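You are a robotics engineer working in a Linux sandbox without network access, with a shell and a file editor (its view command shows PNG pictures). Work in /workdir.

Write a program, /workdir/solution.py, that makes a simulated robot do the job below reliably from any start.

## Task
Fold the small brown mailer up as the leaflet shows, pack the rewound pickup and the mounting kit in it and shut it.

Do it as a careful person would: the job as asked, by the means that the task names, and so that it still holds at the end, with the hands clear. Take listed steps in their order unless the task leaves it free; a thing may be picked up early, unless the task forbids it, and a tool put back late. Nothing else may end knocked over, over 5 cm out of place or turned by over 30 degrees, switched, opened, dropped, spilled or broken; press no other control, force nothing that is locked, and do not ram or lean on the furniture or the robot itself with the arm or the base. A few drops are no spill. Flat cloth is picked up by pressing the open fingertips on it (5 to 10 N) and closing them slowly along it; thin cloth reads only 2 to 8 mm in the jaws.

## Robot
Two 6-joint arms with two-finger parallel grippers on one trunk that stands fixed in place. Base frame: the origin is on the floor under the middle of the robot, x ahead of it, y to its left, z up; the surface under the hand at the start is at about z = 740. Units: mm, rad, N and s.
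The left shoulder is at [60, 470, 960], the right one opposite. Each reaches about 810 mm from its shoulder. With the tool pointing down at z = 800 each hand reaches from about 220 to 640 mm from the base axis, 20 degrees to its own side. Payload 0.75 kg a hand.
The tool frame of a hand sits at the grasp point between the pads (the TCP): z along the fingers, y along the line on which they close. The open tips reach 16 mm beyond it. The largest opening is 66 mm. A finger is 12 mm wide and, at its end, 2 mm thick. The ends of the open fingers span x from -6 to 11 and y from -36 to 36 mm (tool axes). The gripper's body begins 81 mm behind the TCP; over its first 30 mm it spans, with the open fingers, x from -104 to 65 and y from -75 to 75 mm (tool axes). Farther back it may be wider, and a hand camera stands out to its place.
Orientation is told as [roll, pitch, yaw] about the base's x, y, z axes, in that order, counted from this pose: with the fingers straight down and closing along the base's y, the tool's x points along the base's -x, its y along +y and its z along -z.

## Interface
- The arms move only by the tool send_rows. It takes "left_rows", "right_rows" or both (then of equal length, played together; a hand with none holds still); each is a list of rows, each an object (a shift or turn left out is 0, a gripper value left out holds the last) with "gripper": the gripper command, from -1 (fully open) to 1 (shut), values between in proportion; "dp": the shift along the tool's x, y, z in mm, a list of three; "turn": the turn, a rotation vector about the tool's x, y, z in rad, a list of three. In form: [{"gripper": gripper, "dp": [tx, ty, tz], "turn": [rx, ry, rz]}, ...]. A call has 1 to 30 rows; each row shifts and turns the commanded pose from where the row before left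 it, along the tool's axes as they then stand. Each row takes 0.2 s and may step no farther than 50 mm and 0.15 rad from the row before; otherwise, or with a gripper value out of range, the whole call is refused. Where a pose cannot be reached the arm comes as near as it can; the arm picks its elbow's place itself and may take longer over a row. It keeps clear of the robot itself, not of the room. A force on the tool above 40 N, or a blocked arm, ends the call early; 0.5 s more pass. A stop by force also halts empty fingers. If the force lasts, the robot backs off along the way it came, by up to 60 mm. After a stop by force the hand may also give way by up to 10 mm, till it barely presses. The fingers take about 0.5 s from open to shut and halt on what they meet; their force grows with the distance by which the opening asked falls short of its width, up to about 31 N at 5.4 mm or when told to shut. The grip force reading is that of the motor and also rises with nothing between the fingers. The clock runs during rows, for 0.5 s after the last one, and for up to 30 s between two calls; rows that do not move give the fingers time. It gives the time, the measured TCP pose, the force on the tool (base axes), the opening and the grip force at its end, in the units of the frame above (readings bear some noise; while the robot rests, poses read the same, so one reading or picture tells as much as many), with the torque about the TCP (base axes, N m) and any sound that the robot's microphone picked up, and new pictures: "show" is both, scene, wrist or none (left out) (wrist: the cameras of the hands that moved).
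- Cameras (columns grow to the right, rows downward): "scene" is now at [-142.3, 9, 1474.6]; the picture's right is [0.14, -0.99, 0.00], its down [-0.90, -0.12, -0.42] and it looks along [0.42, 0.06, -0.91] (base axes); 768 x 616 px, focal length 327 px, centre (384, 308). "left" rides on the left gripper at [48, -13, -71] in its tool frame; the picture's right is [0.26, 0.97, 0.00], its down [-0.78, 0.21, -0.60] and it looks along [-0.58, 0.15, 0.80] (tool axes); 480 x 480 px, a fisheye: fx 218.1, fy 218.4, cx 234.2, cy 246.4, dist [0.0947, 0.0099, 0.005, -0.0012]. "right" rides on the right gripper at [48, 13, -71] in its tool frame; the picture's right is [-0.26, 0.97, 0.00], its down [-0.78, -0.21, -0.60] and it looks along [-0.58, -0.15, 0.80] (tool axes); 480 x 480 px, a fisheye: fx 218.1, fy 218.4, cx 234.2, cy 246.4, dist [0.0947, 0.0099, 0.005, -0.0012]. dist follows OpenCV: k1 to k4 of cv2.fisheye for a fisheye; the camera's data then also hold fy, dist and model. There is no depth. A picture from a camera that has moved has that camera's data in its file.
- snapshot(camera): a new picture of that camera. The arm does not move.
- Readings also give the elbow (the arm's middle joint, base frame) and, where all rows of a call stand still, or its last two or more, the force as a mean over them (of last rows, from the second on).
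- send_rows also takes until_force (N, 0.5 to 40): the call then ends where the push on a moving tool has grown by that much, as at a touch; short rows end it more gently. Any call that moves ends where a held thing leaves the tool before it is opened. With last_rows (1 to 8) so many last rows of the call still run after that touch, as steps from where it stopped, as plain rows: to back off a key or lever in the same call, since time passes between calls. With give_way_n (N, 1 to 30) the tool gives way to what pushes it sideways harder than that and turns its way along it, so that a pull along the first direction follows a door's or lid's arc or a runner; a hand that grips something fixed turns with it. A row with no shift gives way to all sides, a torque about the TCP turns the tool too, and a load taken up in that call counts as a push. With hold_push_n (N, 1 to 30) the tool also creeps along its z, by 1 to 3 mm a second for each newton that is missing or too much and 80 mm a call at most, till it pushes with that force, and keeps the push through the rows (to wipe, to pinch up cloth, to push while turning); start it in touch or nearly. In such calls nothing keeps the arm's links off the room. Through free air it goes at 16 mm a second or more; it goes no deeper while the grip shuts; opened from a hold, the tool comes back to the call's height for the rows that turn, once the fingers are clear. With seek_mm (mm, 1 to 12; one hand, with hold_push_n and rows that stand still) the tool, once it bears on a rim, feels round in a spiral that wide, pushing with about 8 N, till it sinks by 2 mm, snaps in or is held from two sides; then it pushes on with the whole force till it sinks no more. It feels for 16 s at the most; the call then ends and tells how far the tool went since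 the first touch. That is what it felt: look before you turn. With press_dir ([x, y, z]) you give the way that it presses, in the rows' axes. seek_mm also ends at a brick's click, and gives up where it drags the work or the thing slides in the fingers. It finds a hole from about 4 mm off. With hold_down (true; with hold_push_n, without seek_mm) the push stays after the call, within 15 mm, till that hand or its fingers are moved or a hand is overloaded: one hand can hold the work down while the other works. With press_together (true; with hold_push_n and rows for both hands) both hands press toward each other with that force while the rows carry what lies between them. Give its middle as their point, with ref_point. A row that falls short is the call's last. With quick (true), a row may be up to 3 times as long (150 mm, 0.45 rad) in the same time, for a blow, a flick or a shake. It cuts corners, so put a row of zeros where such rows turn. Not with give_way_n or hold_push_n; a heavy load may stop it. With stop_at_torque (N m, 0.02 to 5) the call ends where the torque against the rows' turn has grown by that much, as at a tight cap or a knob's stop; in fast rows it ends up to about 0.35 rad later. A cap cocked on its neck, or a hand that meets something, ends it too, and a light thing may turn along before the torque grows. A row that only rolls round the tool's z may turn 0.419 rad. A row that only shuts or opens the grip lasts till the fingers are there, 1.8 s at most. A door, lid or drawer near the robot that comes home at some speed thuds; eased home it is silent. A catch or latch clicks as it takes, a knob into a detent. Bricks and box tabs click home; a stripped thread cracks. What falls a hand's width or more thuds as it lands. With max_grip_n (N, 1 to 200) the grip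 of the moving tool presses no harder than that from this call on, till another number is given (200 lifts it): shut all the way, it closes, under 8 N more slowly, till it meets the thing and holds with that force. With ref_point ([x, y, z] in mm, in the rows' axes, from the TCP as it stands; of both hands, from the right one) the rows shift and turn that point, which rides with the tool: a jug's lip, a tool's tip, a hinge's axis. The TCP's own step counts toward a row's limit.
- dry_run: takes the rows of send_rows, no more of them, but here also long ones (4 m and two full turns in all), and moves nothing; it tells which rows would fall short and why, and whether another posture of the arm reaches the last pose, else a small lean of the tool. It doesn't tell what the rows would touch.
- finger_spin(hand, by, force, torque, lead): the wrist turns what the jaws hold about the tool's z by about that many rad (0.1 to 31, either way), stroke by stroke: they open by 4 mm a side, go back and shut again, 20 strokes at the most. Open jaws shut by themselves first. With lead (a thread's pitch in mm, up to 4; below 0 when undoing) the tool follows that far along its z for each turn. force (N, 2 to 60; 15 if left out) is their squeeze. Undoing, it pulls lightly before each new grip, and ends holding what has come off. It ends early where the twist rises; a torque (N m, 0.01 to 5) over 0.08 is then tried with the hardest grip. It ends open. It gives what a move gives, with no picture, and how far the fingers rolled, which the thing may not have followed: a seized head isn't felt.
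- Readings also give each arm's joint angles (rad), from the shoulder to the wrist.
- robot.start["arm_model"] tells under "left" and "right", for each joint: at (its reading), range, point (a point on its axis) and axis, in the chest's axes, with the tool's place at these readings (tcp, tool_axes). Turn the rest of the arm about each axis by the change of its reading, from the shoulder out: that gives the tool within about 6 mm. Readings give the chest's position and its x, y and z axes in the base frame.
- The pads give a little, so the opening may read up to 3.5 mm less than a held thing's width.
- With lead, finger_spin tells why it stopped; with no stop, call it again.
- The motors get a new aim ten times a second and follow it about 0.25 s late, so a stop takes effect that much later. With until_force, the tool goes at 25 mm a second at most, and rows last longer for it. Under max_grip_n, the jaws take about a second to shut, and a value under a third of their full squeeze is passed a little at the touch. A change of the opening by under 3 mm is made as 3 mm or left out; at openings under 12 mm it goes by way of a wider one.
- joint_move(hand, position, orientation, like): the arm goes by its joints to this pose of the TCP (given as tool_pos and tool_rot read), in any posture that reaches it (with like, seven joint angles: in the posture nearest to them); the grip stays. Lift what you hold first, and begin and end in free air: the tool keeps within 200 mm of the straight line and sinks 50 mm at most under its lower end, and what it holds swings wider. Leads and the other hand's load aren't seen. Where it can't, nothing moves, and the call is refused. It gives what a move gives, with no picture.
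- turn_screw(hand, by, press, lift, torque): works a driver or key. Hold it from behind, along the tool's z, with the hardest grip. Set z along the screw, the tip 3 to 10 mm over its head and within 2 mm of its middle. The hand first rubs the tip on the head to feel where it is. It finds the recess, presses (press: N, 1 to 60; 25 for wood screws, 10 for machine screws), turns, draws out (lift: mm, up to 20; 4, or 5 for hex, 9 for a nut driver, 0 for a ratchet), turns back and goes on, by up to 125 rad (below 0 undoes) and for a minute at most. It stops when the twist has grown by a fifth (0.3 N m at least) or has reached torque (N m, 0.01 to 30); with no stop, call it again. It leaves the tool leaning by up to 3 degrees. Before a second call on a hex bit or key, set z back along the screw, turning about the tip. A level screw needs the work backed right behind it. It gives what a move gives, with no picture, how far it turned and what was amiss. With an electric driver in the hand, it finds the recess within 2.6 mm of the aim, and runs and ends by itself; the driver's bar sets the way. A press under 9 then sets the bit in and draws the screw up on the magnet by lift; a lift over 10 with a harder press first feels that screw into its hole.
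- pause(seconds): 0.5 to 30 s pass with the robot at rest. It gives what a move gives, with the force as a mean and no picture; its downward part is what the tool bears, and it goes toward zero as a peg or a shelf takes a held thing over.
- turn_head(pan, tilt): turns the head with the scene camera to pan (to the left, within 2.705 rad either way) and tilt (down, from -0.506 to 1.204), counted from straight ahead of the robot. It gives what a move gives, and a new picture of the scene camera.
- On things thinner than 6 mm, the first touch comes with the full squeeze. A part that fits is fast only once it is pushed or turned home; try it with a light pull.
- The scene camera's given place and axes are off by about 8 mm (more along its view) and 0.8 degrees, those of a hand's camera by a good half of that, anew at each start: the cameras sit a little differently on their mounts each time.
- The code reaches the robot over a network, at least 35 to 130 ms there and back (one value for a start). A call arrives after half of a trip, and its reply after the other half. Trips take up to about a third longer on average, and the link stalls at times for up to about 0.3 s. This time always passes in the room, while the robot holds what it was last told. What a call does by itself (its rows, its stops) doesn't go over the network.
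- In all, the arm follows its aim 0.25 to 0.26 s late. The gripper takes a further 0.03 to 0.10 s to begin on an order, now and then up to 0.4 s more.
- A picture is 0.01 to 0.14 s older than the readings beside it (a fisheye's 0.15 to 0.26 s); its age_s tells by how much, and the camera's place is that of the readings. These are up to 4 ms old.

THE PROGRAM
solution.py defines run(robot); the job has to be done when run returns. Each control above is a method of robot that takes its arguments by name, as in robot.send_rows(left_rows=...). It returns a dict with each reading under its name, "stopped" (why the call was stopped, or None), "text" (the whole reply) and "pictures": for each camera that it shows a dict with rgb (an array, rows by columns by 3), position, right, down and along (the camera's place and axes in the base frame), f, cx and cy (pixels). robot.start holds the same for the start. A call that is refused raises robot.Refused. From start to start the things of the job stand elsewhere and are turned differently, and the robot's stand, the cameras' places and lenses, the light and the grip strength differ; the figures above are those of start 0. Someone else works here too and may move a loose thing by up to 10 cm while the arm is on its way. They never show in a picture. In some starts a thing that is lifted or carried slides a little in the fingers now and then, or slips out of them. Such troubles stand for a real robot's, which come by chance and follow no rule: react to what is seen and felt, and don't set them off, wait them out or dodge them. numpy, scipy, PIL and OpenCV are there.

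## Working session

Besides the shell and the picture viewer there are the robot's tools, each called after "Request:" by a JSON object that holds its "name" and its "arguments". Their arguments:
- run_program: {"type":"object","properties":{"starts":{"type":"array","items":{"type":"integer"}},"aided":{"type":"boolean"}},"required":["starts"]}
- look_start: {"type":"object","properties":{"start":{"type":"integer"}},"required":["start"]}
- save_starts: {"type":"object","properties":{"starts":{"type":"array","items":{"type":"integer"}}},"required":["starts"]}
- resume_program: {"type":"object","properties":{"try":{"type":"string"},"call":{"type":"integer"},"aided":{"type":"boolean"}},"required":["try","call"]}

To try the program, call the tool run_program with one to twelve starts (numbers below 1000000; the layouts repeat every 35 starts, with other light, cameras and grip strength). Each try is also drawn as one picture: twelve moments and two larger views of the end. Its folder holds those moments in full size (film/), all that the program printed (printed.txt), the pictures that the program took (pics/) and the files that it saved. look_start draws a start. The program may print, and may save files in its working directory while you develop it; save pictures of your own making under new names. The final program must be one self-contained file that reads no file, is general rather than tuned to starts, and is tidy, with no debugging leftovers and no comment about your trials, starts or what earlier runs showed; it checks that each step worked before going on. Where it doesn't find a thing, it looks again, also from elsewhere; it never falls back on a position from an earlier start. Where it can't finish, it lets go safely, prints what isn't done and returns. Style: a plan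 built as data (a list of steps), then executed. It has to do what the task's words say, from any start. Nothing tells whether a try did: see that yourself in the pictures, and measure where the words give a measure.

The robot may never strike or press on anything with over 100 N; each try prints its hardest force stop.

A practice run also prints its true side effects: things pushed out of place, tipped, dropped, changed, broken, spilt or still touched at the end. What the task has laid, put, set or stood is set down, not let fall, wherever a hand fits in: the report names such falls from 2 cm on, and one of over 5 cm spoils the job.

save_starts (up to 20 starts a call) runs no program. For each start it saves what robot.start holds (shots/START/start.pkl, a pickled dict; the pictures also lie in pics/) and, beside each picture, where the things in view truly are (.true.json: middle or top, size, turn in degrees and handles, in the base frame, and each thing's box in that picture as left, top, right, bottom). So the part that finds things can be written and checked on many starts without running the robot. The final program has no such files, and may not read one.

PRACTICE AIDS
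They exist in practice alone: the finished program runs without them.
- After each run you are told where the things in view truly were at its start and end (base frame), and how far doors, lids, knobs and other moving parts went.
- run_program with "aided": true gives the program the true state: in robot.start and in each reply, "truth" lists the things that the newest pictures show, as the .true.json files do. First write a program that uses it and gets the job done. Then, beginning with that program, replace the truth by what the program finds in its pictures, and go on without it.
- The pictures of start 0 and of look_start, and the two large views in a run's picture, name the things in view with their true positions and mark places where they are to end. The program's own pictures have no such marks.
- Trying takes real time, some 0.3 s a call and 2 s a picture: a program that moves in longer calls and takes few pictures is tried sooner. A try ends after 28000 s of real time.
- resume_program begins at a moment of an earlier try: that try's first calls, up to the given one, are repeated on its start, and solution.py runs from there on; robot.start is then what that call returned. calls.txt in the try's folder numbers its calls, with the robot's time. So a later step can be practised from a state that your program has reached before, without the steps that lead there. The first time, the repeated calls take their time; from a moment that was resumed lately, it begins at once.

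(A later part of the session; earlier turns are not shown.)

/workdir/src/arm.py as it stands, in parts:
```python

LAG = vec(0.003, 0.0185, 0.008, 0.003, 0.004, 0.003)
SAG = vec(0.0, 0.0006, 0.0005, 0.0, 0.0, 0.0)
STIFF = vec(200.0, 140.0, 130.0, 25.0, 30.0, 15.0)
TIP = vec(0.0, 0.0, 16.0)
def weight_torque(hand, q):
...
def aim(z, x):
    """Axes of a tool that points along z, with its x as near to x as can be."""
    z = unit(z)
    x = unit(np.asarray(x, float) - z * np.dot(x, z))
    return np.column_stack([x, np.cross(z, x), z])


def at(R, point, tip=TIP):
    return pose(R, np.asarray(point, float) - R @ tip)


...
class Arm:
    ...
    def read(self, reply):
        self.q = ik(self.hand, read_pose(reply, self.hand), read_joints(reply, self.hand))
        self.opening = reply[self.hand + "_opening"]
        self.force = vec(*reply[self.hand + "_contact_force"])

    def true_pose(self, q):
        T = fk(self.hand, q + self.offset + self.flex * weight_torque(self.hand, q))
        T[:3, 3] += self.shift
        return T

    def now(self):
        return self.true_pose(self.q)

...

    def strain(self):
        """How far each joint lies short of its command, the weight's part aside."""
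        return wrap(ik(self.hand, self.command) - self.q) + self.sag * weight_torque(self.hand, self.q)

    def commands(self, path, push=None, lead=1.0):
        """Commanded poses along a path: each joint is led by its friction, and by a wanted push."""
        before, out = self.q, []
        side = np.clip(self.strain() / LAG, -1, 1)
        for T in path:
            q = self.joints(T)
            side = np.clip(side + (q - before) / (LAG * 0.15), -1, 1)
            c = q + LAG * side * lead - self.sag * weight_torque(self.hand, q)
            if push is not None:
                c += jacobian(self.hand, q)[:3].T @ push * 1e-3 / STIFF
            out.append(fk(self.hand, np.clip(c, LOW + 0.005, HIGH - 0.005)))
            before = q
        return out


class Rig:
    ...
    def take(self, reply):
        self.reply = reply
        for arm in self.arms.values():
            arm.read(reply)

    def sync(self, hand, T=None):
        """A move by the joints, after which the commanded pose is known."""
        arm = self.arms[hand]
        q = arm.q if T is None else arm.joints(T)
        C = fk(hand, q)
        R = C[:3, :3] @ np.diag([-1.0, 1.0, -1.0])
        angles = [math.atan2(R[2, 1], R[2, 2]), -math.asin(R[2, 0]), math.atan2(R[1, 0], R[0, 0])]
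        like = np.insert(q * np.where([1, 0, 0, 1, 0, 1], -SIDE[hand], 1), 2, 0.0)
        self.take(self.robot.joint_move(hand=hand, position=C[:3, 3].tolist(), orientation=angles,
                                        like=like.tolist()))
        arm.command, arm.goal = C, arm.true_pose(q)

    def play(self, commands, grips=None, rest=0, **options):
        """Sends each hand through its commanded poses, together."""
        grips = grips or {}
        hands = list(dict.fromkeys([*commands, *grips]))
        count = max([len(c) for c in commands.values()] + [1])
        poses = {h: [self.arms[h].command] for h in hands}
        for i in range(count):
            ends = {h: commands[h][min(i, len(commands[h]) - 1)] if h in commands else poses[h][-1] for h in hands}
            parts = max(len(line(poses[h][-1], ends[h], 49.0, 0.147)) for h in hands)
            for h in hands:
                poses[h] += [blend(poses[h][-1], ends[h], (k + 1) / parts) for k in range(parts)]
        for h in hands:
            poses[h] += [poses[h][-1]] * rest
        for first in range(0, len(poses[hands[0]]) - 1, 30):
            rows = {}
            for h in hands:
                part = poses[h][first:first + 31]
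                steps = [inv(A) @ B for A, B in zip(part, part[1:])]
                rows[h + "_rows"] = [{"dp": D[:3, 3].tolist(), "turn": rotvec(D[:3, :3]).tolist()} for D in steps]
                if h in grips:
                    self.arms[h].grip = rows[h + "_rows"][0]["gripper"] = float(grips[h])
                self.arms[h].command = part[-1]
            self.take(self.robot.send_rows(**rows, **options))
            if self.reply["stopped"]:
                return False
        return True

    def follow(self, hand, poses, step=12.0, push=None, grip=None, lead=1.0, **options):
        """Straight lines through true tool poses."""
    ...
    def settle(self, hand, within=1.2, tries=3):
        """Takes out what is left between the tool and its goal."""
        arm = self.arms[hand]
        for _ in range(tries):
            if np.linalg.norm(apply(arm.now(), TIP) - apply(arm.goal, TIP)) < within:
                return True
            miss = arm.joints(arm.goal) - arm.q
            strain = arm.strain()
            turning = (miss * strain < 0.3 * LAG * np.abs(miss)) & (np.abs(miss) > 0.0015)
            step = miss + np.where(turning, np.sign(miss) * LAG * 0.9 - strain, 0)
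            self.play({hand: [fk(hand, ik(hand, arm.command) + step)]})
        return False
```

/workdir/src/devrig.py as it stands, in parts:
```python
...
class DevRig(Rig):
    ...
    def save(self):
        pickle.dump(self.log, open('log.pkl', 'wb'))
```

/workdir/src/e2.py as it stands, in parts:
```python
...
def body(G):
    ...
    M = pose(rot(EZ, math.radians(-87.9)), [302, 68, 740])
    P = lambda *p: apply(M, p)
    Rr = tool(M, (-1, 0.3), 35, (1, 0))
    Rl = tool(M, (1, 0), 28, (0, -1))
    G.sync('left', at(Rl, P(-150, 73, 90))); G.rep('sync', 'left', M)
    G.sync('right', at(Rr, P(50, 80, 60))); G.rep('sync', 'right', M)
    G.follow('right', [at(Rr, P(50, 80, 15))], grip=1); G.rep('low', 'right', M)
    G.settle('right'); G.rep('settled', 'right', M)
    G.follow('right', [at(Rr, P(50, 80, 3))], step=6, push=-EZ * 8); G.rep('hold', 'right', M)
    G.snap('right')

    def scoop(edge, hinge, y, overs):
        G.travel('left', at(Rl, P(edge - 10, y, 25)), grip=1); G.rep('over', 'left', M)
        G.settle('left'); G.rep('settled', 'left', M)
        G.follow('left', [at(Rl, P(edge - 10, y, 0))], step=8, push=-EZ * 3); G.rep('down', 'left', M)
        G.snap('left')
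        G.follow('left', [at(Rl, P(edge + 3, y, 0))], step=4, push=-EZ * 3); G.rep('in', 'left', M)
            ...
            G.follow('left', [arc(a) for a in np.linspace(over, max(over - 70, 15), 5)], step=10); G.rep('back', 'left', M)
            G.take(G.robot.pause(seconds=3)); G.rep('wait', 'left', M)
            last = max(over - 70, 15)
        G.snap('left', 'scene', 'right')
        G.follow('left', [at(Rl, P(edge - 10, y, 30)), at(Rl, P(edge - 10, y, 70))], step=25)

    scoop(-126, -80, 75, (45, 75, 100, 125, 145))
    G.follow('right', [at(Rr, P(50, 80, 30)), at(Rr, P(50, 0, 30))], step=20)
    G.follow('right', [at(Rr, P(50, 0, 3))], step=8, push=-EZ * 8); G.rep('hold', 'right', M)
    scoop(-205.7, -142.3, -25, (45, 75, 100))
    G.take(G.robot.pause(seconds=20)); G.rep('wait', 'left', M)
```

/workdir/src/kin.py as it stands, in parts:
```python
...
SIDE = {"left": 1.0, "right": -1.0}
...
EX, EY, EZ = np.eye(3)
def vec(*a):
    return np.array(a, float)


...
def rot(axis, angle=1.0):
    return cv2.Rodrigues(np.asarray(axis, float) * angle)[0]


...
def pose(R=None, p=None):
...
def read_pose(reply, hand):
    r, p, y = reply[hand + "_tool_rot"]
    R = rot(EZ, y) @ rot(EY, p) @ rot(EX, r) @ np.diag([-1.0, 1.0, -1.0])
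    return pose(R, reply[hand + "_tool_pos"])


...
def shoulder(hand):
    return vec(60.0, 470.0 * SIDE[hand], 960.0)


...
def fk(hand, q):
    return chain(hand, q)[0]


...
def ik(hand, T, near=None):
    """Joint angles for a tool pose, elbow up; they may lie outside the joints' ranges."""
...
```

Request:
{"name": "run_program", "arguments": {"starts": [7], "aided": true}}

```text
start 7: the program ran to its end; ended at 120 s after 65 calls; force stops 1, the hardest at 40 N; side effects: none; picture: runs/005_start7/film.png
truly, at the start (base frame, mm): small brown mailer middle [302.0, 68.0, 741.0], turned -88.0 degrees; rewound pickup middle [410.0, -174.0, 756.0], turned 130.0 degrees; small brown mailer inside top [306.0, 68.0, 743.0], turned -88.0 degrees; mounting kit middle [347.0, -226.0, 756.0], turned 130.0 degrees; small brown mailer back wall middle [383.0, 71.0, 741.0], turned to -0.0 degrees (shut 90.0, open 0.0); small brown mailer left back ear middle [378.0, 173.0, 741.0], turned to 0.0 degrees (shut 90.0, open 0.0); small brown mailer left outer wall middle [298.0, 181.0, 741.0], turned to -0.0 degrees (shut 90.0, open 0.0); small brown mailer front wall middle [222.0, 65.0, 741.0], turned to 0.0 degrees (shut 90.0, open 0.0); small brown mailer left wall top middle [297.0, 214.0, 741.0], turned to -0.0 degrees (shut 90.0, open 0.0); small brown mailer left front ear middle [219.0, 168.0, 741.0], turned to -0.0 degrees (shut 90.0, open 0.0); small brown mailer lid middle [463.0, 74.0, 741.0], turned to -0.0 degrees (shut 90.0, open 0.0); small brown mailer right back ear middle [385.0, -31.0, 741.0], turned to 0.0 degrees (shut 90.0, open 0.0); small brown mailer left lid wing middle [459.0, 167.0, 741.0], turned to 0.0 degrees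 (shut 90.0, open 0.0); small brown mailer left inner wall middle [296.0, 246.0, 741.0], turned to -0.0 degrees (shut 90.0, open 0.0); small brown mailer right outer wall middle [306.0, -45.0, 741.0], turned to -0.0 degrees (shut 90.0, open 0.0); small brown mailer right front ear middle [226.0, -37.0, 741.0], turned to -0.0 degrees (shut 90.0, open 0.0)
truly, at the end (base frame, mm): small brown mailer middle [304.0, 71.0, 742.0], turned -87.0 degrees; rewound pickup middle [410.0, -174.0, 756.0], turned 130.0 degrees; small brown mailer inside top [308.0, 71.0, 743.0], turned -87.0 degrees; mounting kit middle [347.0, -226.0, 756.0], turned 130.0 degrees; small brown mailer right outer wall middle [309.0, -42.0, 742.0], turned to 0.0 degrees (shut 90.0, open 0.0); small brown mailer right wall top middle [311.0, -75.0, 742.0], turned to -0.0 degrees (shut 90.0, open 0.0); small brown mailer right front ear middle [229.0, -35.0, 742.0], turned to 0.0 degrees (shut 90.0, open 0.0); small brown mailer right back ear middle [388.0, -28.0, 742.0], turned to 0.2 degrees (shut 90.0, open 0.0); small brown mailer front wall middle [224.0, 68.0, 742.0], turned to 0.0 degrees (shut 90.0, open 0.0); small brown mailer back wall middle [385.0, 75.0, 741.0], turned to -0.0 degrees (shut 90.0, open 0.0); small brown mailer right inner wall middle [312.0, -107.0, 742.0], turned to 0.0 degrees (shut 90.0, open 0.0); small brown mailer left inner wall middle [296.0, 249.0, 742.0], turned to -0.0 degrees (shut 90.0, open 0.0); small brown mailer left wall top middle [298.0, 217.0, 742.0], turned to -0.0 degrees (shut 90.0, open 0.0); small brown mailer right lid wing middle [469.0, -15.0, 742.0], turned to 0.0 degrees (shut 90.0, open 0.0); small brown mailer lid middle [464.0, 78.0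, 742.0], turned to 0.1 degrees (shut 90.0, open 0.0); small brown mailer left outer wall middle [299.0, 184.0, 742.0], turned to 0.0 degrees (shut 90.0, open 0.0)
truly, parts that move: small brown mailer back wall turns from 90 (shut) to 0 (open) degrees: -0 at the start, -0 to 0.1 on the way, -0 at the end; small brown mailer left back ear turns from 90 (shut) to 0 (open) degrees: 0 at the start, 0 to 0 on the way, 0 at the end; small brown mailer left outer wall turns from 90 (shut) to 0 (open) degrees: -0 at the start, -0 to -0 on the way, 0 at the end; small brown mailer front wall turns from 90 (shut) to 0 (open) degrees: 0 at the start, 0 to 0 on the way, 0 at the end; small brown mailer left wall top turns from 90 (shut) to 0 (open) degrees: -0 at the start, -0 to -0 on the way, -0 at the end; small brown mailer left front ear turns from 90 (shut) to 0 (open) degrees: -0 at the start, -0 to -0 on the way, -0 at the end; small brown mailer lid turns from 90 (shut) to 0 (open) degrees: -0 at the start, -0 to 0.2 on the way, 0.1 at the end; small brown mailer right back ear turns from 90 (shut) to 0 (open) degrees: 0 at the start, 0 to 0.2 on the way, 0.2 at the end
```

```bash
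cd /workdir && d=$(ls -d runs/* | tail -1); echo $d; cat $d/out.txt
```

```text
runs/005_start7
  1   1.6 sync         l goal [-150.   73.   90.] now [-150.6   67.8   77.1] F [ 6. 11. -6.] op 65.9 {} [302.0, 68.0, 741.0] -88.0 0
  2   3.9 sync         r goal [50. 80. 60.] now [51.6 80.  57.1] F [-2.  4.  5.] op 65.9 {} [302.0, 68.0, 741.0] -88.0 0
  3   5.2 low          r goal [50. 80. 15.] now [53.2 76.8  6.2] F [11. -9. 11.] op 0.0 {} [304.0, 70.0, 741.0] -88.0 0
  6   7.5 settled      r goal [50. 80. 15.] now [50.  80.5 14.4] F [-1. -1. -7.] op 0.0 {} [304.0, 70.0, 742.0] -88.0 0
  7   8.7 hold         r goal [50. 80.  3.] now [52.9 77.2  5.8] F [ 17. -11.  33.] op 0.0 {} [304.0, 71.0, 742.0] -88.0 0
   !! stopped in row 2 (right hand): the force on the tool passed its limit at 40 N (the readings are from after the stop); the commanded pose is now the measured one []
  9   9.7 over         l goal [-136.   75.   25.] now [-147.1   69.4   60.9] F [ 4.  6. -7.] op 0.0 {} [304.0, 71.0, 741.0] -87.0 0
 12  12.4 settled      l goal [-136.   75.   25.] now [-162.4   72.1   14. ] F [-4. -9.  6.] op 0.0 {} [304.0, 71.0, 741.0] -87.0 0
 13  13.8 down         l goal [-136.   75.   -0.] now [-154.    67.5   43.8] F [-4. -5.  5.] op 0.0 {} [304.0, 71.0, 741.0] -87.0 0
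 15  15.2 in           l goal [-123.   75.   -0.] now [-140.6   67.8   43.1] F [-6. -9.  4.] op 0.0 {} [304.0, 71.0, 741.0] -87.0 0
 18  16.9 lift         l goal [-118.   75.   12.] now [-131.7   71.7   61.1] F [-1. -0. -9.] op 0.0 {} [304.0, 71.0, 741.0] -87.0 0
 20  19.0 arc 45       l goal [-104.4   75.    26.4] now [-117.4   71.6   75.1] F [-1. -1. -9.] op 0.0 {} [304.0, 71.0, 741.0] -87.0 0
 21  20.5 back         l goal [-113.3   75.    10.9] now [-128.9   68.4   57.6] F [2. 2. 5.] op 0.0 {} [304.0, 71.0, 741.0] -87.0 0
 22  24.1 wait         l goal [-113.3   75.    10.9] now [-129.7   68.2   56.7] F [1. 1. 4.] op 0.0 {} [304.0, 71.0, 741.0] -87.0 0
 23  25.9 arc 75       l goal [-88.9  75.   35.3] now [-102.1   70.7   81.9] F [-2. -1. -6.] op 0.0 {} [304.0, 71.0, 741.0] -87.0 0
 24  27.4 back         l goal [-113.3   75.    10.9] now [-129.   69.   58.] F [2. 1. 5.] op 0.0 {} [304.0, 71.0, 741.0] -87.0 0
 25  31.0 wait         l goal [-113.3   75.    10.9] now [-129.5   68.6   56.9] F [ 0. -0.  5.] op 0.0 {} [304.0, 71.0, 741.0] -87.0 0
 26  33.8 arc 100      l goal [-74.  75.  36.] now [-88.9  70.5  81.6] F [-8. -8.  3.] op 0.0 {} [304.0, 71.0, 741.0] -87.0 0
 27  36.2 back         l goal [-109.9   75.    19.2] now [-125.    69.1   66.3] F [1. 1. 6.] op 0.0 {} [304.0, 71.0, 741.0] -87.0 0
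 28  39.7 wait         l goal [-109.9   75.    19.2] now [-125.6   68.7   65.2] F [0. 1. 4.] op 0.0 {} [304.0, 71.0, 741.0] -87.0 0
 29  42.5 arc 125      l goal [-60.2  75.   30.3] now [-75.   69.4  76.3] F [-8. -9.  4.] op 0.0 {} [304.0, 71.0, 741.0] -87.0 0
 30  44.9 back         l goal [-99.8  75.   30.3] now [-113.8   70.3   77.2] F [ 7.  9. -4.] op 0.0 {} [304.0, 71.0, 742.0] -87.0 0
 31  48.5 wait         l goal [-99.8  75.   30.3] now [-114.3   70.2   77.1] F [ 5.  8. -4.] op 0.0 {} [304.0, 71.0, 742.0] -87.0 0
 32  51.3 arc 145      l goal [-51.7  75.   21.8] now [-66.8  70.3  66.8] F [-7. -8.  4.] op 0.0 {} [304.0, 71.0, 742.0] -87.0 0
 33  53.7 back         l goal [-88.9  75.   35.3] now [-102.    70.6   83.1] F [ 8. 10. -6.] op 0.0 {} [304.0, 71.0, 742.0] -87.0 0
 34  57.3 wait         l goal [-88.9  75.   35.3] now [-102.8   70.7   83.1] F [ 6.  9. -6.] op 0.0 {} [304.0, 71.0, 742.0] -87.0 0
 40  62.8 hold         r goal [50. -0.  3.] now [52.1  0.2 14.3] F [ 7. -5.  7.] op 0.0 {} [304.0, 71.0, 742.0] -87.0 0
 41  64.8 over         l goal [-215.7  -25.    25. ] now [-230.2  -32.9   70.8] F [ 5.  9. -7.] op 0.0 {} [304.0, 71.0, 742.0] -87.0 0
 44  68.0 settled      l goal [-215.7  -25.    25. ] now [-215.1   -7.7   85.7] F [ 2. -2. -8.] op 0.0 {} [304.0, 71.0, 742.0] -87.0 0
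 45  69.3 down         l goal [-215.7  -25.    -0. ] now [-228.1  -26.5   51.1] F [-0. -2.  5.] op 0.0 {} [304.0, 71.0, 742.0] -87.0 0
 47  70.8 in           l goal [-202.7  -25.    -0. ] now [-218.3  -28.6   49.3] F [-5. -6.  4.] op 0.0 {} [304.0, 71.0, 742.0] -87.0 0
 50  72.5 lift         l goal [-197.7  -25.    12. ] now [-207.9  -23.2   67.1] F [ -2.  -0. -10.] op 0.0 {} [304.0, 71.0, 742.0] -87.0 0
 52  74.7 arc 45       l goal [-175.9  -25.    35.6] now [-185.6  -25.5   89.5] F [-1.  0. -9.] op 0.0 {} [304.0, 71.0, 742.0] -87.0 0
 53  76.3 back         l goal [-188.2  -25.    14.3] now [-201.6  -28.6   66.1] F [1. 2. 6.] op 0.0 {} [304.0, 71.0, 742.0] -87.0 0
 54  79.9 wait         l goal [-188.2  -25.    14.3] now [-202.3  -29.4   65.5] F [ 0. -0.  4.] op 0.0 {} [304.0, 71.0, 742.0] -87.0 0
 55  82.6 arc 75       l goal [-154.6  -25.    47.9] now [-165.1  -26.9  102.7] F [-2.  1. -8.] op 0.0 {} [304.0, 71.0, 742.0] -87.0 0
 56  85.0 back         l goal [-188.2  -25.    14.3] now [-202.1  -30.    66.7] F [2. 1. 6.] op 0.0 {} [304.0, 71.0, 742.0] -87.0 0
 57  88.6 wait         l goal [-188.2  -25.    14.3] now [-203.3  -30.1   65.8] F [-1.  1.  6.] op 0.0 {} [304.0, 71.0, 742.0] -87.0 0
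 58  91.3 arc 100      l goal [-134.   -25.    48.8] now [-146.2  -28.7   98.4] F [-6. -6.  2.] op 0.0 {} [304.0, 71.0, 742.0] -87.0 0
 59  93.7 back         l goal [-183.5  -25.    25.8] now [-197.2  -29.8   78.5] F [1. 0. 6.] op 0.0 {} [304.0, 71.0, 742.0] -87.0 0
 60  97.3 wait         l goal [-183.5  -25.    25.8] now [-197.5  -30.    77.5] F [-0.  0.  7.] op 0.0 {} [304.0, 71.0, 742.0] -87.0 0
 65 119.5 wait         l goal [-215.7  -25.    70. ] now [-225.2  -23.7  127.8] F [ 2.  4. -4.] op 0.0 {} [304.0, 71.0, 742.0] -87.0 0
```

```bash
cd /workdir && cat >> dev.py <<'E'
exec(open('/workdir/src/arm.py').read())
def load(run=None):
    run=run or sorted(glob.glob('/workdir/runs/*'))[-1]
    if not os.path.exists(run): run=sorted(glob.glob('/workdir/runs/*'+run+'*'))[0]
    return pickle.load(open(run+'/log.pkl','rb'))
E
python3 - <<'E'
exec(open('/workdir/dev.py').read())
L=load()
for i,d in enumerate(L[:10]):
    if 'cmd' not in d: continue
    for h in (['left'] if i==0 else ['right']):
        q=ik(h,read_pose(d,h));print(i+1,h,'q',q,'err*1e3',(ik(h,d['cmd'][h])-q)*1e3,'dp',d['cmd'][h][:3,3]-read_pose(d,h)[:3,3],d[h+'_contact_force'],d[h+'_moment'],weight_torque(h,q)[1:3])
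print(L[0]['text'][-400:])
E
```

```text
1 left q [-0.44  0.31  2.08 -0.68  0.76  0.01] err*1e3 [-470.56   31.04 -746.82  683.17  725.4  -924.59] dp [ -25.5 -118.5  162.8] [11.2, -5.6, -5.8] [0.05, 0.23, -0.17] [6.01 2.81]
2 right q [ 0.89  0.67  1.54  0.63  0.45 -1.3 ] err*1e3 [-172.23 -520.34 -144.82 -634.11 1155.55 2017.66] dp [ -20.4 -215.3  240.7] [3.8, 2.5, 4.6] [-0.16, 0.18, 0.21] [8.62 3.58]
3 right q [ 0.89  0.77  1.55  0.77  0.36 -1.45] err*1e3 [  1.41   1.33 -15.01  10.05  -2.    -9.5 ] dp [2.83 5.19 4.54] [-9.0, -11.7, 11.1] [-0.11, 0.23, 0.19] [8.75 3.3 ]
4 right q [ 0.89  0.77  1.55  0.79  0.37 -1.46] err*1e3 [ -2.32 -33.91 -15.6    3.88   2.5   -2.23] dp [ 8.03  8.6  24.84] [-5.0, -3.9, -4.2] [0.07, -0.22, -0.18] [8.76 3.31]
5 right q [ 0.89  0.77  1.55  0.77  0.37 -1.45] err*1e3 [ -2.2  -45.09 -14.58   5.19  -0.2   -0.64] dp [ 9.4   9.95 31.26] [-2.7, -2.2, -6.6] [0.1, -0.25, -0.18] [8.77 3.32]
6 right q [ 0.89  0.76  1.54  0.78  0.37 -1.46] err*1e3 [ -0.79 -47.44 -12.24   1.4   -5.12   4.16] dp [ 9.26  9.71 32.15] [-1.0, 0.8, -6.6] [-0.09, 0.11, 0.17] [8.77 3.35]
7 right q [ 0.89  0.78  1.56  0.82  0.36 -1.51] err*1e3 [ 4.54 60.21 -4.15 -4.13 -1.18  0.59] dp [ -8.99  -7.6  -32.97] [-10.3, -17.2, 32.6] [-0.25, 0.21, 0.21] [8.74 3.29]
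9 right q [ 0.89  0.77  1.56  0.82  0.35 -1.5 ] err*1e3 [ 4.76 62.01 -3.28  2.28  3.87 -5.93] dp [-10.59  -7.8  -34.27] [-1.1, -2.3, 0.3] [0.07, -0.21, -0.14] [8.75 3.3 ]
10 right q [ 0.89  0.77  1.56  0.81  0.35 -1.5 ] err*1e3 [ 4.85 61.83 -2.87  4.83  3.07 -7.25] dp [-10.59  -7.7  -34.17] [-0.5, -1.1, -0.3] [0.09, -0.23, -0.17] [8.75 3.3 ]
 1054.0]
right_tool_rot: [-0.005, 0.007, 0.002]
right_contact_force: [5.8, 5.0, 4.7]
right_moment: [-0.24, 0.17, -0.04]
right_opening: 65.9
right_gripper_force: 0.1
right_joint angles: [0.714, 0.152, 0.0, 1.398, 0.002, 1.602, 0.712]
right_elbow: [139.0, -402.0, 1248.1]
chest position: [-0.1, 0.2, 960.0]
chest axes: [[1.0, 0.0, 0.0], [0.0, 1.0, 0.0], [0.0, 0.0, 1.0]]
head pan, tilt: [-0.026, 1.098]
```

```bash
cd /workdir && python3 - <<'E'
s=open('src/arm.py').read()
s=s.replace('''        self.take(self.robot.joint_move(hand=hand, position=C[:3, 3].tolist(), orientation=angles,
                                        like=like.tolist()))
        arm.command, arm.goal = C, arm.true_pose(q)
''','''        arm.command, arm.goal = C, arm.true_pose(q)
        self.take(self.robot.joint_move(hand=hand, position=C[:3, 3].tolist(), orientation=angles,
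                                        like=like.tolist()))
''')
open('src/arm.py','w').write(s)
E
cat > src/e3.py <<'E'


def run(robot):
    G = DevRig(robot)
    rng = np.random.default_rng(2)
    for h in SIDE:
        G.sync(h, pose(aim(-EZ, -EX), [330, 330 * SIDE[h], 900]))
    for r, tilt in ((350, 0), (450, 0), (560, 0), (450, .6), (560, .6), (680, .6), (480, -.4)):
        q0 = {}
        for h in SIDE:
            d = rot(EZ, -SIDE[h] * .45) @ EX
            q0[h] = ik(h, pose(aim(d * math.sin(tilt) - EZ * math.cos(tilt), -d), shoulder(h) + d * r * (1 if r < 500 else 1) + vec(0, 0, -110)))
            q0[h][0] = -SIDE[h] * (0.45 if r < 500 else 0.0) + (0 if r < 500 else 0)
            if r >= 500: q0[h][0] = -SIDE[h] * 0.5 * (r < 600) + SIDE[h] * 1.2 * (r > 600)
        last = {h: ik(h, G.arms[h].command) for h in SIDE}
        for k in range(8):
            dq = rng.choice([-1, 1], 6) * vec(.03, .055, .04, .03, .04, .03)
            if k < 4: dq[1:3] = vec(.055, .04) * [(1, 1), (-1, -1), (1, -1), (-1, 1)][k] * [1, 1]
            n = 14 if k == 0 else (2 if k % 2 else 7)
            G.tag = 'n%d' % n
            G.play({h: [fk(h, last[h] + (q0[h] + dq - last[h]) * (i + 1) / n) for i in range(n)] for h in SIDE})
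            last = {h: q0[h] + dq for h in SIDE}
            if k in (2, 3):
                G.tag = 'wait'
                G.take(robot.pause(seconds=2))
    G.save()
E
./mk kin.py cam.py model.py arm.py devrig.py e3.py
```

```text
(no output)
```

Request:
{"name": "run_program", "arguments": {"starts": [7,3]}}

```text
start 7: the program ran to its end; ended at 141 s after 72 calls; force stops 0; side effects: blue shorts was pushed out of place; picture: runs/006_start7/film.png
truly, at the start (base frame, mm): small brown mailer middle [302.0, 68.0, 741.0], turned -88.0 degrees; rewound pickup middle [410.0, -174.0, 756.0], turned 130.0 degrees; small brown mailer inside top [306.0, 68.0, 743.0], turned -88.0 degrees; mounting kit middle [347.0, -226.0, 756.0], turned 130.0 degrees; small brown mailer back wall middle [383.0, 71.0, 741.0], turned to -0.0 degrees (shut 90.0, open 0.0); small brown mailer left back ear middle [378.0, 173.0, 741.0], turned to 0.0 degrees (shut 90.0, open 0.0); small brown mailer left outer wall middle [298.0, 181.0, 741.0], turned to -0.0 degrees (shut 90.0, open 0.0); small brown mailer front wall middle [222.0, 65.0, 741.0], turned to 0.0 degrees (shut 90.0, open 0.0); small brown mailer left wall top middle [297.0, 214.0, 741.0], turned to -0.0 degrees (shut 90.0, open 0.0); small brown mailer left front ear middle [219.0, 168.0, 741.0], turned to -0.0 degrees (shut 90.0, open 0.0); small brown mailer lid middle [463.0, 74.0, 741.0], turned to -0.0 degrees (shut 90.0, open 0.0); small brown mailer right back ear middle [385.0, -31.0, 741.0], turned to 0.0 degrees (shut 90.0, open 0.0); small brown mailer left lid wing middle [459.0, 167.0, 741.0], turned to 0.0 degrees (shut 90.0, open 0.0); small brown mailer left inner wall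 middle [296.0, 246.0, 741.0], turned to -0.0 degrees (shut 90.0, open 0.0); small brown mailer right outer wall middle [306.0, -45.0, 741.0], turned to -0.0 degrees (shut 90.0, open 0.0); small brown mailer right front ear middle [226.0, -37.0, 741.0], turned to -0.0 degrees (shut 90.0, open 0.0)
truly, at the end (base frame, mm): small brown mailer middle [302.0, 68.0, 741.0], turned -88.0 degrees; rewound pickup middle [410.0, -174.0, 756.0], turned 130.0 degrees; small brown mailer inside top [306.0, 68.0, 743.0], turned -88.0 degrees; mounting kit middle [347.0, -226.0, 756.0], turned 130.0 degrees; small brown mailer left lid wing middle [459.0, 167.0, 741.0], turned to 0.0 degrees (shut 90.0, open 0.0); small brown mailer left back ear middle [378.0, 173.0, 741.0], turned to 0.0 degrees (shut 90.0, open 0.0); order board middle [376.0, -202.0, 744.0], turned 130.0 degrees; small brown mailer left inner wall middle [296.0, 246.0, 741.0], turned to -0.0 degrees (shut 90.0, open 0.0); red band t-shirt middle [622.0, -397.0, 770.0], its own corners (two of the hem, then the upper outer ends) [[688.0, -403.0, 741.0], [625.0, -436.0, 742.0], [520.0, -341.0, 743.0], [599.0, -372.0, 741.0]], the middle of its top edge [613.0, -371.0, 804.0], 17% lying open; small brown mailer lid middle [463.0, 74.0, 741.0], turned to -0.0 degrees (shut 90.0, open 0.0); small brown mailer left wall top middle [297.0, 214.0, 741.0], turned to -0.0 degrees (shut 90.0, open 0.0); small brown mailer tuck flap middle [538.0, 77.0, 741.0], turned to -0.0 degrees (shut 90.0, open 0.0); small brown mailer left outer wall middle [298.0, 181.0, 741.0], turned to -0.0 degrees (shut 90.0, open 0.0); small brown mailer back wall middle [383.0, 71.0, 741.0], turned to -0.0 degrees (shut 90.0, open 0.0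); small brown mailer right inner wall middle [309.0, -109.0, 741.0], turned to -0.0 degrees (shut 90.0, open 0.0); small brown mailer right lid wing middle [466.0, -19.0, 741.0], turned to 0.0 degrees (shut 90.0, open 0.0)
truly, parts that move: small brown mailer back wall turns from 90 (shut) to 0 (open) degrees: -0 at the start, -0 to -0 on the way, -0 at the end; small brown mailer left back ear turns from 90 (shut) to 0 (open) degrees: 0 at the start, 0 to 0 on the way, 0 at the end; small brown mailer left outer wall turns from 90 (shut) to 0 (open) degrees: -0 at the start, -0 to -0 on the way, -0 at the end; small brown mailer front wall turns from 90 (shut) to 0 (open) degrees: 0 at the start, 0 to 0 on the way, 0 at the end; small brown mailer left wall top turns from 90 (shut) to 0 (open) degrees: -0 at the start, -0 to -0 on the way, -0 at the end; small brown mailer left front ear turns from 90 (shut) to 0 (open) degrees: -0 at the start, -0 to -0 on the way, -0 at the end; small brown mailer lid turns from 90 (shut) to 0 (open) degrees: -0 at the start, -0 to -0 on the way, -0 at the end; small brown mailer right back ear turns from 90 (shut) to 0 (open) degrees: 0 at the start, 0 to 0 on the way, 0 at the end

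start 3: the program ran to its end; ended at 143 s after 72 calls; force stops 0; side effects: none; picture: runs/006_start3/film.png
truly, at the start (base frame, mm): small brown mailer middle [396.0, 228.0, 741.0], turned -124.0 degrees; rewound pickup middle [497.0, -145.0, 756.0], turned 84.0 degrees; small brown mailer inside top [400.0, 225.0, 743.0], turned -124.0 degrees; mounting kit middle [415.0, -136.0, 756.0], turned 84.0 degrees; small brown mailer front wall middle [330.0, 273.0, 741.0], turned to 0.0 degrees (shut 90.0, open 0.0); small brown mailer right front ear middle [273.0, 188.0, 741.0], turned to -0.0 degrees (shut 90.0, open 0.0); small brown mailer right outer wall middle [333.0, 134.0, 741.0], turned to -0.0 degrees (shut 90.0, open 0.0); small brown mailer left front ear middle [388.0, 357.0, 741.0], turned to -0.0 degrees (shut 90.0, open 0.0); small brown mailer back wall middle [464.0, 182.0, 741.0], turned to -0.0 degrees (shut 90.0, open 0.0); small brown mailer right wall top middle [314.0, 107.0, 741.0], turned to -0.0 degrees (shut 90.0, open 0.0); small brown mailer left outer wall middle [460.0, 321.0, 741.0], turned to -0.0 degrees (shut 90.0, open 0.0); small brown mailer right back ear middle [404.0, 98.0, 741.0], turned to 0.0 degrees (shut 90.0, open 0.0); small brown mailer right inner wall middle [296.0, 81.0, 741.0], turned to -0.0 degrees (shut 90.0, open 0.0); small brown mailer left wall top middle [479.0, 348.0, 741.0], turned to -0.0 degrees (shut 90.0, open 0.0); small brown mailer left back ear middle [520.0, 267.0, 741.0], turned to 0.0 degrees (shut 90.0, open 0.0); small brown mailer left inner wall middle [497.0, 374.0, 741.0], turned to -0.0 degrees (shut 90.0, open 0.0)
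truly, at the end (base frame, mm): small brown mailer middle [396.0, 228.0, 741.0], turned -124.0 degrees; rewound pickup middle [496.0, -147.0, 756.0], turned 83.0 degrees; small brown mailer inside top [400.0, 225.0, 743.0], turned -124.0 degrees; mounting kit middle [415.0, -136.0, 756.0], turned 84.0 degrees; small brown mailer left back ear middle [520.0, 267.0, 741.0], turned to 0.0 degrees (shut 90.0, open 0.0); small brown mailer left outer wall middle [460.0, 321.0, 741.0], turned to -0.0 degrees (shut 90.0, open 0.0); small brown mailer back wall middle [464.0, 182.0, 741.0], turned to -0.0 degrees (shut 90.0, open 0.0); small brown mailer left wall top middle [479.0, 348.0, 741.0], turned to -0.0 degrees (shut 90.0, open 0.0); small brown mailer left inner wall middle [497.0, 374.0, 741.0], turned to -0.0 degrees (shut 90.0, open 0.0); small brown mailer left lid wing middle [582.0, 214.0, 741.0], turned to 0.0 degrees (shut 90.0, open 0.0); order board middle [453.0, -140.0, 744.0], turned 84.0 degrees; small brown mailer left front ear middle [388.0, 357.0, 741.0], turned to -0.0 degrees (shut 90.0, open 0.0); small brown mailer lid middle [529.0, 137.0, 741.0], turned to -0.0 degrees (shut 90.0, open 0.0); small brown mailer front wall middle [330.0, 273.0, 741.0], turned to 0.0 degrees (shut 90.0, open 0.0); small brown mailer right back ear middle [404.0, 98.0, 741.0], turned to 0.0 degrees (shut 90.0, open 0.0); small brown mailer right outer wall middle [333.0, 134.0, 741.0], turned to -0.0 degrees (shut 90.0, open 0.0)
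truly, parts that move: small brown mailer front wall turns from 90 (shut) to 0 (open) degrees: 0 at the start, 0 to 0 on the way, 0 at the end; small brown mailer right front ear turns from 90 (shut) to 0 (open) degrees: -0 at the start, -0 to -0 on the way, -0 at the end; small brown mailer right outer wall turns from 90 (shut) to 0 (open) degrees: -0 at the start, -0 to -0 on the way, -0 at the end; small brown mailer left front ear turns from 90 (shut) to 0 (open) degrees: -0 at the start, -0 to -0 on the way, -0 at the end; small brown mailer back wall turns from 90 (shut) to 0 (open) degrees: -0 at the start, -0 to -0 on the way, -0 at the end; small brown mailer right wall top turns from 90 (shut) to 0 (open) degrees: -0 at the start, -0 to -0 on the way, -0 at the end; small brown mailer left outer wall turns from 90 (shut) to 0 (open) degrees: -0 at the start, -0 to -0 on the way, -0 at the end; small brown mailer right back ear turns from 90 (shut) to 0 (open) degrees: 0 at the start, 0 to 0 on the way, 0 at the end
```

```bash
cd /workdir && cat > an4.py <<'E'
exec(open('/workdir/dev.py').read())
import sys
for run in sorted(glob.glob('runs/006*')):
  L=load(run)
  for h in SIDE:
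    Q=np.array([ik(h,read_pose(d,h)) for d in L]);C=np.array([ik(h,d['cmd'][h]) for d in L]);G=np.array([weight_torque(h,q) for q in Q])
    E=(C-Q)*1e3;S=np.r_[np.zeros((1,6)),np.diff(Q,axis=0)];tag=np.array([d['tag'] for d in L])
    print(run,h)
    for j in range(6):
        m=(np.abs(S[:,j])>.015)&(tag!='')&(tag!='wait');s=np.sign(S[:,j]);g=G[:,j]
        A=np.c_[s,g,s*np.abs(g),s*(tag=='n2'),np.ones(len(s))] if j in(1,2,4) else np.c_[s,s*(tag=='n2'),np.ones(len(s))]
        c=np.linalg.lstsq(A[m],E[m,j],rcond=None)[0]
        w=np.where(tag=='wait')[0]
        print('  j',j,m.sum(),c,'res %.1f'%np.std(E[m,j]-A[m]@c),'creep %.1f'%np.mean(S[w,j]*np.sign(S[w-1,j])*1e3),'g %.1f..%.1f'%(g.min(),g.max()))
E
python3 an4.py
```

```text
runs/006_start3 left
  j 0 40 [ 3.05  0.51 -0.9 ] res 1.7 creep 0.3 g 0.0..0.0
  j 1 46 [ 8.09 -2.49  1.28  3.08 -3.94] res 3.1 creep 1.8 g 4.5..10.4
  j 2 38 [ 11.79   3.5   -1.56   1.3  -17.46] res 5.6 creep 1.7 g 2.6..4.3
  j 3 33 [ 0.51 -2.32  3.31] res 8.4 creep -0.6 g -0.0..0.0
  j 4 30 [ 4.   -9.01 -5.06  1.13 -0.68] res 4.5 creep 0.8 g -0.4..0.5
  j 5 33 [-1.01  2.31 -2.72] res 9.5 creep 1.5 g 0.0..0.0
runs/006_start3 right
  j 0 39 [2.85 0.43 0.11] res 1.4 creep 0.4 g 0.0..0.0
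  j 1 47 [ 9.95 -2.51  1.05  3.5  -2.64] res 3.6 creep 1.9 g 4.6..10.4
  j 2 40 [ 12.46   1.2   -1.8    3.12 -13.23] res 6.0 creep 2.0 g 2.6..4.3
  j 3 36 [-2.23 -0.28  3.28] res 12.7 creep -1.8 g -0.0..0.0
  j 4 30 [ 4.13 -4.75 -1.7  -0.22  3.07] res 3.8 creep 0.3 g -0.4..0.5
  j 5 35 [-1.7  -0.18 -1.17] res 14.4 creep 0.2 g 0.0..0.0
runs/006_start7 left
  j 0 40 [ 3.82 -0.6  -0.61] res 2.1 creep 1.1 g 0.0..0.0
  j 1 46 [ 5.67 -3.36  1.68  1.36  3.23] res 4.5 creep 2.1 g 4.6..10.4
  j 2 40 [ 11.9    9.65  -1.89   2.89 -38.49] res 7.7 creep 1.8 g 2.6..4.3
  j 3 32 [ 1.39  1.14 -0.56] res 7.8 creep 0.6 g -0.0..0.0
  j 4 31 [  3.38 -14.34  -1.09   1.36  -0.47] res 5.5 creep 0.3 g -0.4..0.5
  j 5 33 [-1.53  4.68 -0.43] res 8.3 creep -0.1 g 0.0..0.0
runs/006_start7 right
  j 0 39 [ 2.37 -0.03  0.63] res 1.6 creep 0.6 g 0.0..0.0
  j 1 46 [10.29 -2.76  1.03  0.99 -1.68] res 3.0 creep 2.3 g 4.6..10.4
  j 2 39 [14.9   0.4  -2.37  3.86 -8.45] res 6.5 creep 2.4 g 2.6..4.3
  j 3 32 [-0.53  1.6   0.3 ] res 6.7 creep -0.4 g -0.0..0.0
  j 4 30 [ 4.07 -8.76 -1.33  0.81  0.95] res 4.8 creep 1.2 g -0.4..0.5
  j 5 32 [0.65 1.18 0.8 ] res 7.5 creep 2.2 g 0.0..0.0
```

```bash
cd /workdir && sed -i 's/Q=np.array(\[ik(h,read_pose(d,h)) for d in L\])/Q=np.array([read_joints(d,h) for d in L])/' an4.py && python3 an4.py | head -14; python3 - <<'E'
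s=open('/workdir/src/arm.py').read()
s=s.replace('''LAG = vec(0.003, 0.0185, 0.008, 0.003, 0.004, 0.003)
SAG = vec(0.0, 0.0006, 0.0005, 0.0, 0.0, 0.0)
STIFF = vec(200.0, 140.0, 130.0, 25.0, 30.0, 15.0)''','''LAG = vec(0.003, 0.0095, 0.0075, 0.002, 0.0035, 0.002)
LAG_BY_LOAD = vec(0.0, 0.00125, 0.0, 0.0, 0.0, 0.0)
SAG = vec(0.0, 0.0029, 0.002, 0.0, 0.007, 0.0)
STIFF = vec(200.0, 200.0, 160.0, 40.0, 40.0, 20.0)''')
s=s.replace('''    def strain(self):''','''    def lag(self, q):
        return LAG + LAG_BY_LOAD * np.abs(weight_torque(self.hand, q))

    def strain(self):''')
s=s.replace("side = np.clip(self.strain() / LAG, -1, 1)","side = np.clip(self.strain() / self.lag(self.q), -1, 1)")
s=s.replace("c = q + LAG * side * lead","c = q + self.lag(q) * side * lead")
s=s.replace('''            strain = arm.strain()
            turning = (miss * strain < 0.3 * LAG * np.abs(miss)) & (np.abs(miss) > 0.0015)
            step = miss + np.where(turning, np.sign(miss) * LAG * 0.9 - strain, 0)''','''            strain, lag = arm.strain(), arm.lag(arm.q)
            turning = (miss * strain < 0.3 * lag * np.abs(miss)) & (np.abs(miss) > 0.0015)
            step = miss + np.where(turning, np.sign(miss) * lag * 0.9 - strain, 0)''')
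s=s.replace('''            if self.reply["stopped"]:
                return False''','''            if self.reply["stopped"]:
                for arm in self.arms.values():
                    if arm.hand in hands or "measured" in self.reply["stopped"]:
                        arm.command, arm.goal = read_pose(self.reply, arm.hand), arm.now()
                return False''')
open('/workdir/src/arm.py','w').write(s)
s=open('/workdir/src/e2.py').read()
s=s.replace("[at(Rr, P(50, 80, 3))], step=6, push=-EZ * 8","[at(Rr, P(50, 80, 5))], step=6, push=-EZ * 8").replace("[at(Rr, P(50, 0, 3))]","[at(Rr, P(50, 0, 5))]")
open('/workdir/src/e2.py','w').write(s)
E
./mk kin.py cam.py model.py arm.py devrig.py e2.py
```

```text
runs/006_start3 left
  j 0 40 [ 3.26  0.38 -0.8 ] res 1.6 creep 0.6 g 0.0..0.0
  j 1 46 [ 8.37 -2.56  1.27  2.4  -5.5 ] res 3.2 creep 1.9 g 4.6..10.4
  j 2 38 [ 12.31   4.51  -1.77   1.99 -18.73] res 5.7 creep 1.7 g 2.6..4.3
  j 3 31 [0.2  0.01 2.33] res 6.5 creep 0.6 g -0.0..0.0
  j 4 30 [  3.48 -10.37  -3.27   1.19  -1.68] res 4.7 creep 0.7 g -0.4..0.5
  j 5 33 [-0.43  3.18 -3.65] res 7.1 creep 0.8 g 0.0..0.0
runs/006_start3 right
  j 0 39 [2.42 0.94 0.13] res 1.5 creep 0.6 g 0.0..0.0
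  j 1 47 [10.94 -2.65  0.96  3.01 -3.46] res 3.5 creep 2.1 g 4.6..10.4
  j 2 39 [11.26  0.85 -1.38  2.95 -9.7 ] res 5.4 creep 1.9 g 2.6..4.3
  j 3 37 [-2.96  0.15  2.81] res 11.8 creep -0.4 g -0.0..0.0
  j 4 30 [ 4.26 -3.51 -1.09 -0.24  1.18] res 3.6 creep 0.6 g -0.4..0.5
  j 5 35 [-0.22 -1.77  0.06] res 13.6 creep 2.1 g 0.0..0.0
```

Request:
{"name": "run_program", "arguments": {"starts": [7], "aided": true}}

```text
start 7: the program ran to its end; ended at 117 s after 62 calls; force stops 2, the hardest at 52 N; side effects: none; picture: runs/007_start7/film.png
truly, at the start (base frame, mm): small brown mailer middle [302.0, 68.0, 741.0], turned -88.0 degrees; rewound pickup middle [410.0, -174.0, 756.0], turned 130.0 degrees; small brown mailer inside top [306.0, 68.0, 743.0], turned -88.0 degrees; mounting kit middle [347.0, -226.0, 756.0], turned 130.0 degrees; small brown mailer back wall middle [383.0, 71.0, 741.0], turned to -0.0 degrees (shut 90.0, open 0.0); small brown mailer left back ear middle [378.0, 173.0, 741.0], turned to 0.0 degrees (shut 90.0, open 0.0); small brown mailer left outer wall middle [298.0, 181.0, 741.0], turned to -0.0 degrees (shut 90.0, open 0.0); small brown mailer front wall middle [222.0, 65.0, 741.0], turned to 0.0 degrees (shut 90.0, open 0.0); small brown mailer left wall top middle [297.0, 214.0, 741.0], turned to -0.0 degrees (shut 90.0, open 0.0); small brown mailer left front ear middle [219.0, 168.0, 741.0], turned to -0.0 degrees (shut 90.0, open 0.0); small brown mailer lid middle [463.0, 74.0, 741.0], turned to -0.0 degrees (shut 90.0, open 0.0); small brown mailer right back ear middle [385.0, -31.0, 741.0], turned to 0.0 degrees (shut 90.0, open 0.0); small brown mailer left lid wing middle [459.0, 167.0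, 741.0], turned to 0.0 degrees (shut 90.0, open 0.0); small brown mailer left inner wall middle [296.0, 246.0, 741.0], turned to -0.0 degrees (shut 90.0, open 0.0); small brown mailer right outer wall middle [306.0, -45.0, 741.0], turned to -0.0 degrees (shut 90.0, open 0.0); small brown mailer right front ear middle [226.0, -37.0, 741.0], turned to -0.0 degrees (shut 90.0, open 0.0)
truly, at the end (base frame, mm): small brown mailer middle [305.0, 73.0, 742.0], turned -88.0 degrees; rewound pickup middle [410.0, -174.0, 756.0], turned 130.0 degrees; small brown mailer inside top [309.0, 73.0, 743.0], turned -88.0 degrees; mounting kit middle [347.0, -226.0, 756.0], turned 130.0 degrees; small brown mailer right outer wall middle [309.0, -40.0, 742.0], turned to 0.0 degrees (shut 90.0, open 0.0); small brown mailer right wall top middle [310.0, -73.0, 742.0], turned to -0.0 degrees (shut 90.0, open 0.0); small brown mailer right front ear middle [229.0, -32.0, 742.0], turned to 0.0 degrees (shut 90.0, open 0.0); small brown mailer right back ear middle [388.0, -27.0, 742.0], turned to 0.0 degrees (shut 90.0, open 0.0); small brown mailer front wall middle [225.0, 70.0, 742.0], turned to 0.0 degrees (shut 90.0, open 0.0); small brown mailer left inner wall middle [299.0, 251.0, 741.0], turned to -0.0 degrees (shut 90.0, open 0.0); small brown mailer back wall middle [386.0, 76.0, 741.0], turned to -0.0 degrees (shut 90.0, open 0.0); small brown mailer right inner wall middle [311.0, -105.0, 742.0], turned to -0.0 degrees (shut 90.0, open 0.0); small brown mailer left wall top middle [300.0, 219.0, 741.0], turned to 0.0 degrees (shut 90.0, open 0.0); small brown mailer left outer wall middle [301.0, 186.0, 741.0], turned to -0.0 degrees (shut 90.0, open 0.0); small brown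 mailer left front ear middle [222.0, 173.0, 742.0], turned to 0.0 degrees (shut 90.0, open 0.0); small brown mailer right lid wing middle [469.0, -15.0, 742.0], turned to 0.0 degrees (shut 90.0, open 0.0)
truly, parts that move: small brown mailer back wall turns from 90 (shut) to 0 (open) degrees: -0 at the start, -0 to -0 on the way, -0 at the end; small brown mailer left back ear turns from 90 (shut) to 0 (open) degrees: 0 at the start, 0 to 0 on the way, 0 at the end; small brown mailer left outer wall turns from 90 (shut) to 0 (open) degrees: -0 at the start, -0 to -0 on the way, -0 at the end; small brown mailer front wall turns from 90 (shut) to 0 (open) degrees: 0 at the start, 0 to 0 on the way, 0 at the end; small brown mailer left wall top turns from 90 (shut) to 0 (open) degrees: -0 at the start, -0 to -0 on the way, 0 at the end; small brown mailer left front ear turns from 90 (shut) to 0 (open) degrees: -0 at the start, -0 to -0 on the way, 0 at the end; small brown mailer lid turns from 90 (shut) to 0 (open) degrees: -0 at the start, -0 to -0 on the way, 0 at the end; small brown mailer right back ear turns from 90 (shut) to 0 (open) degrees: 0 at the start, 0 to 0 on the way, 0 at the end
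```

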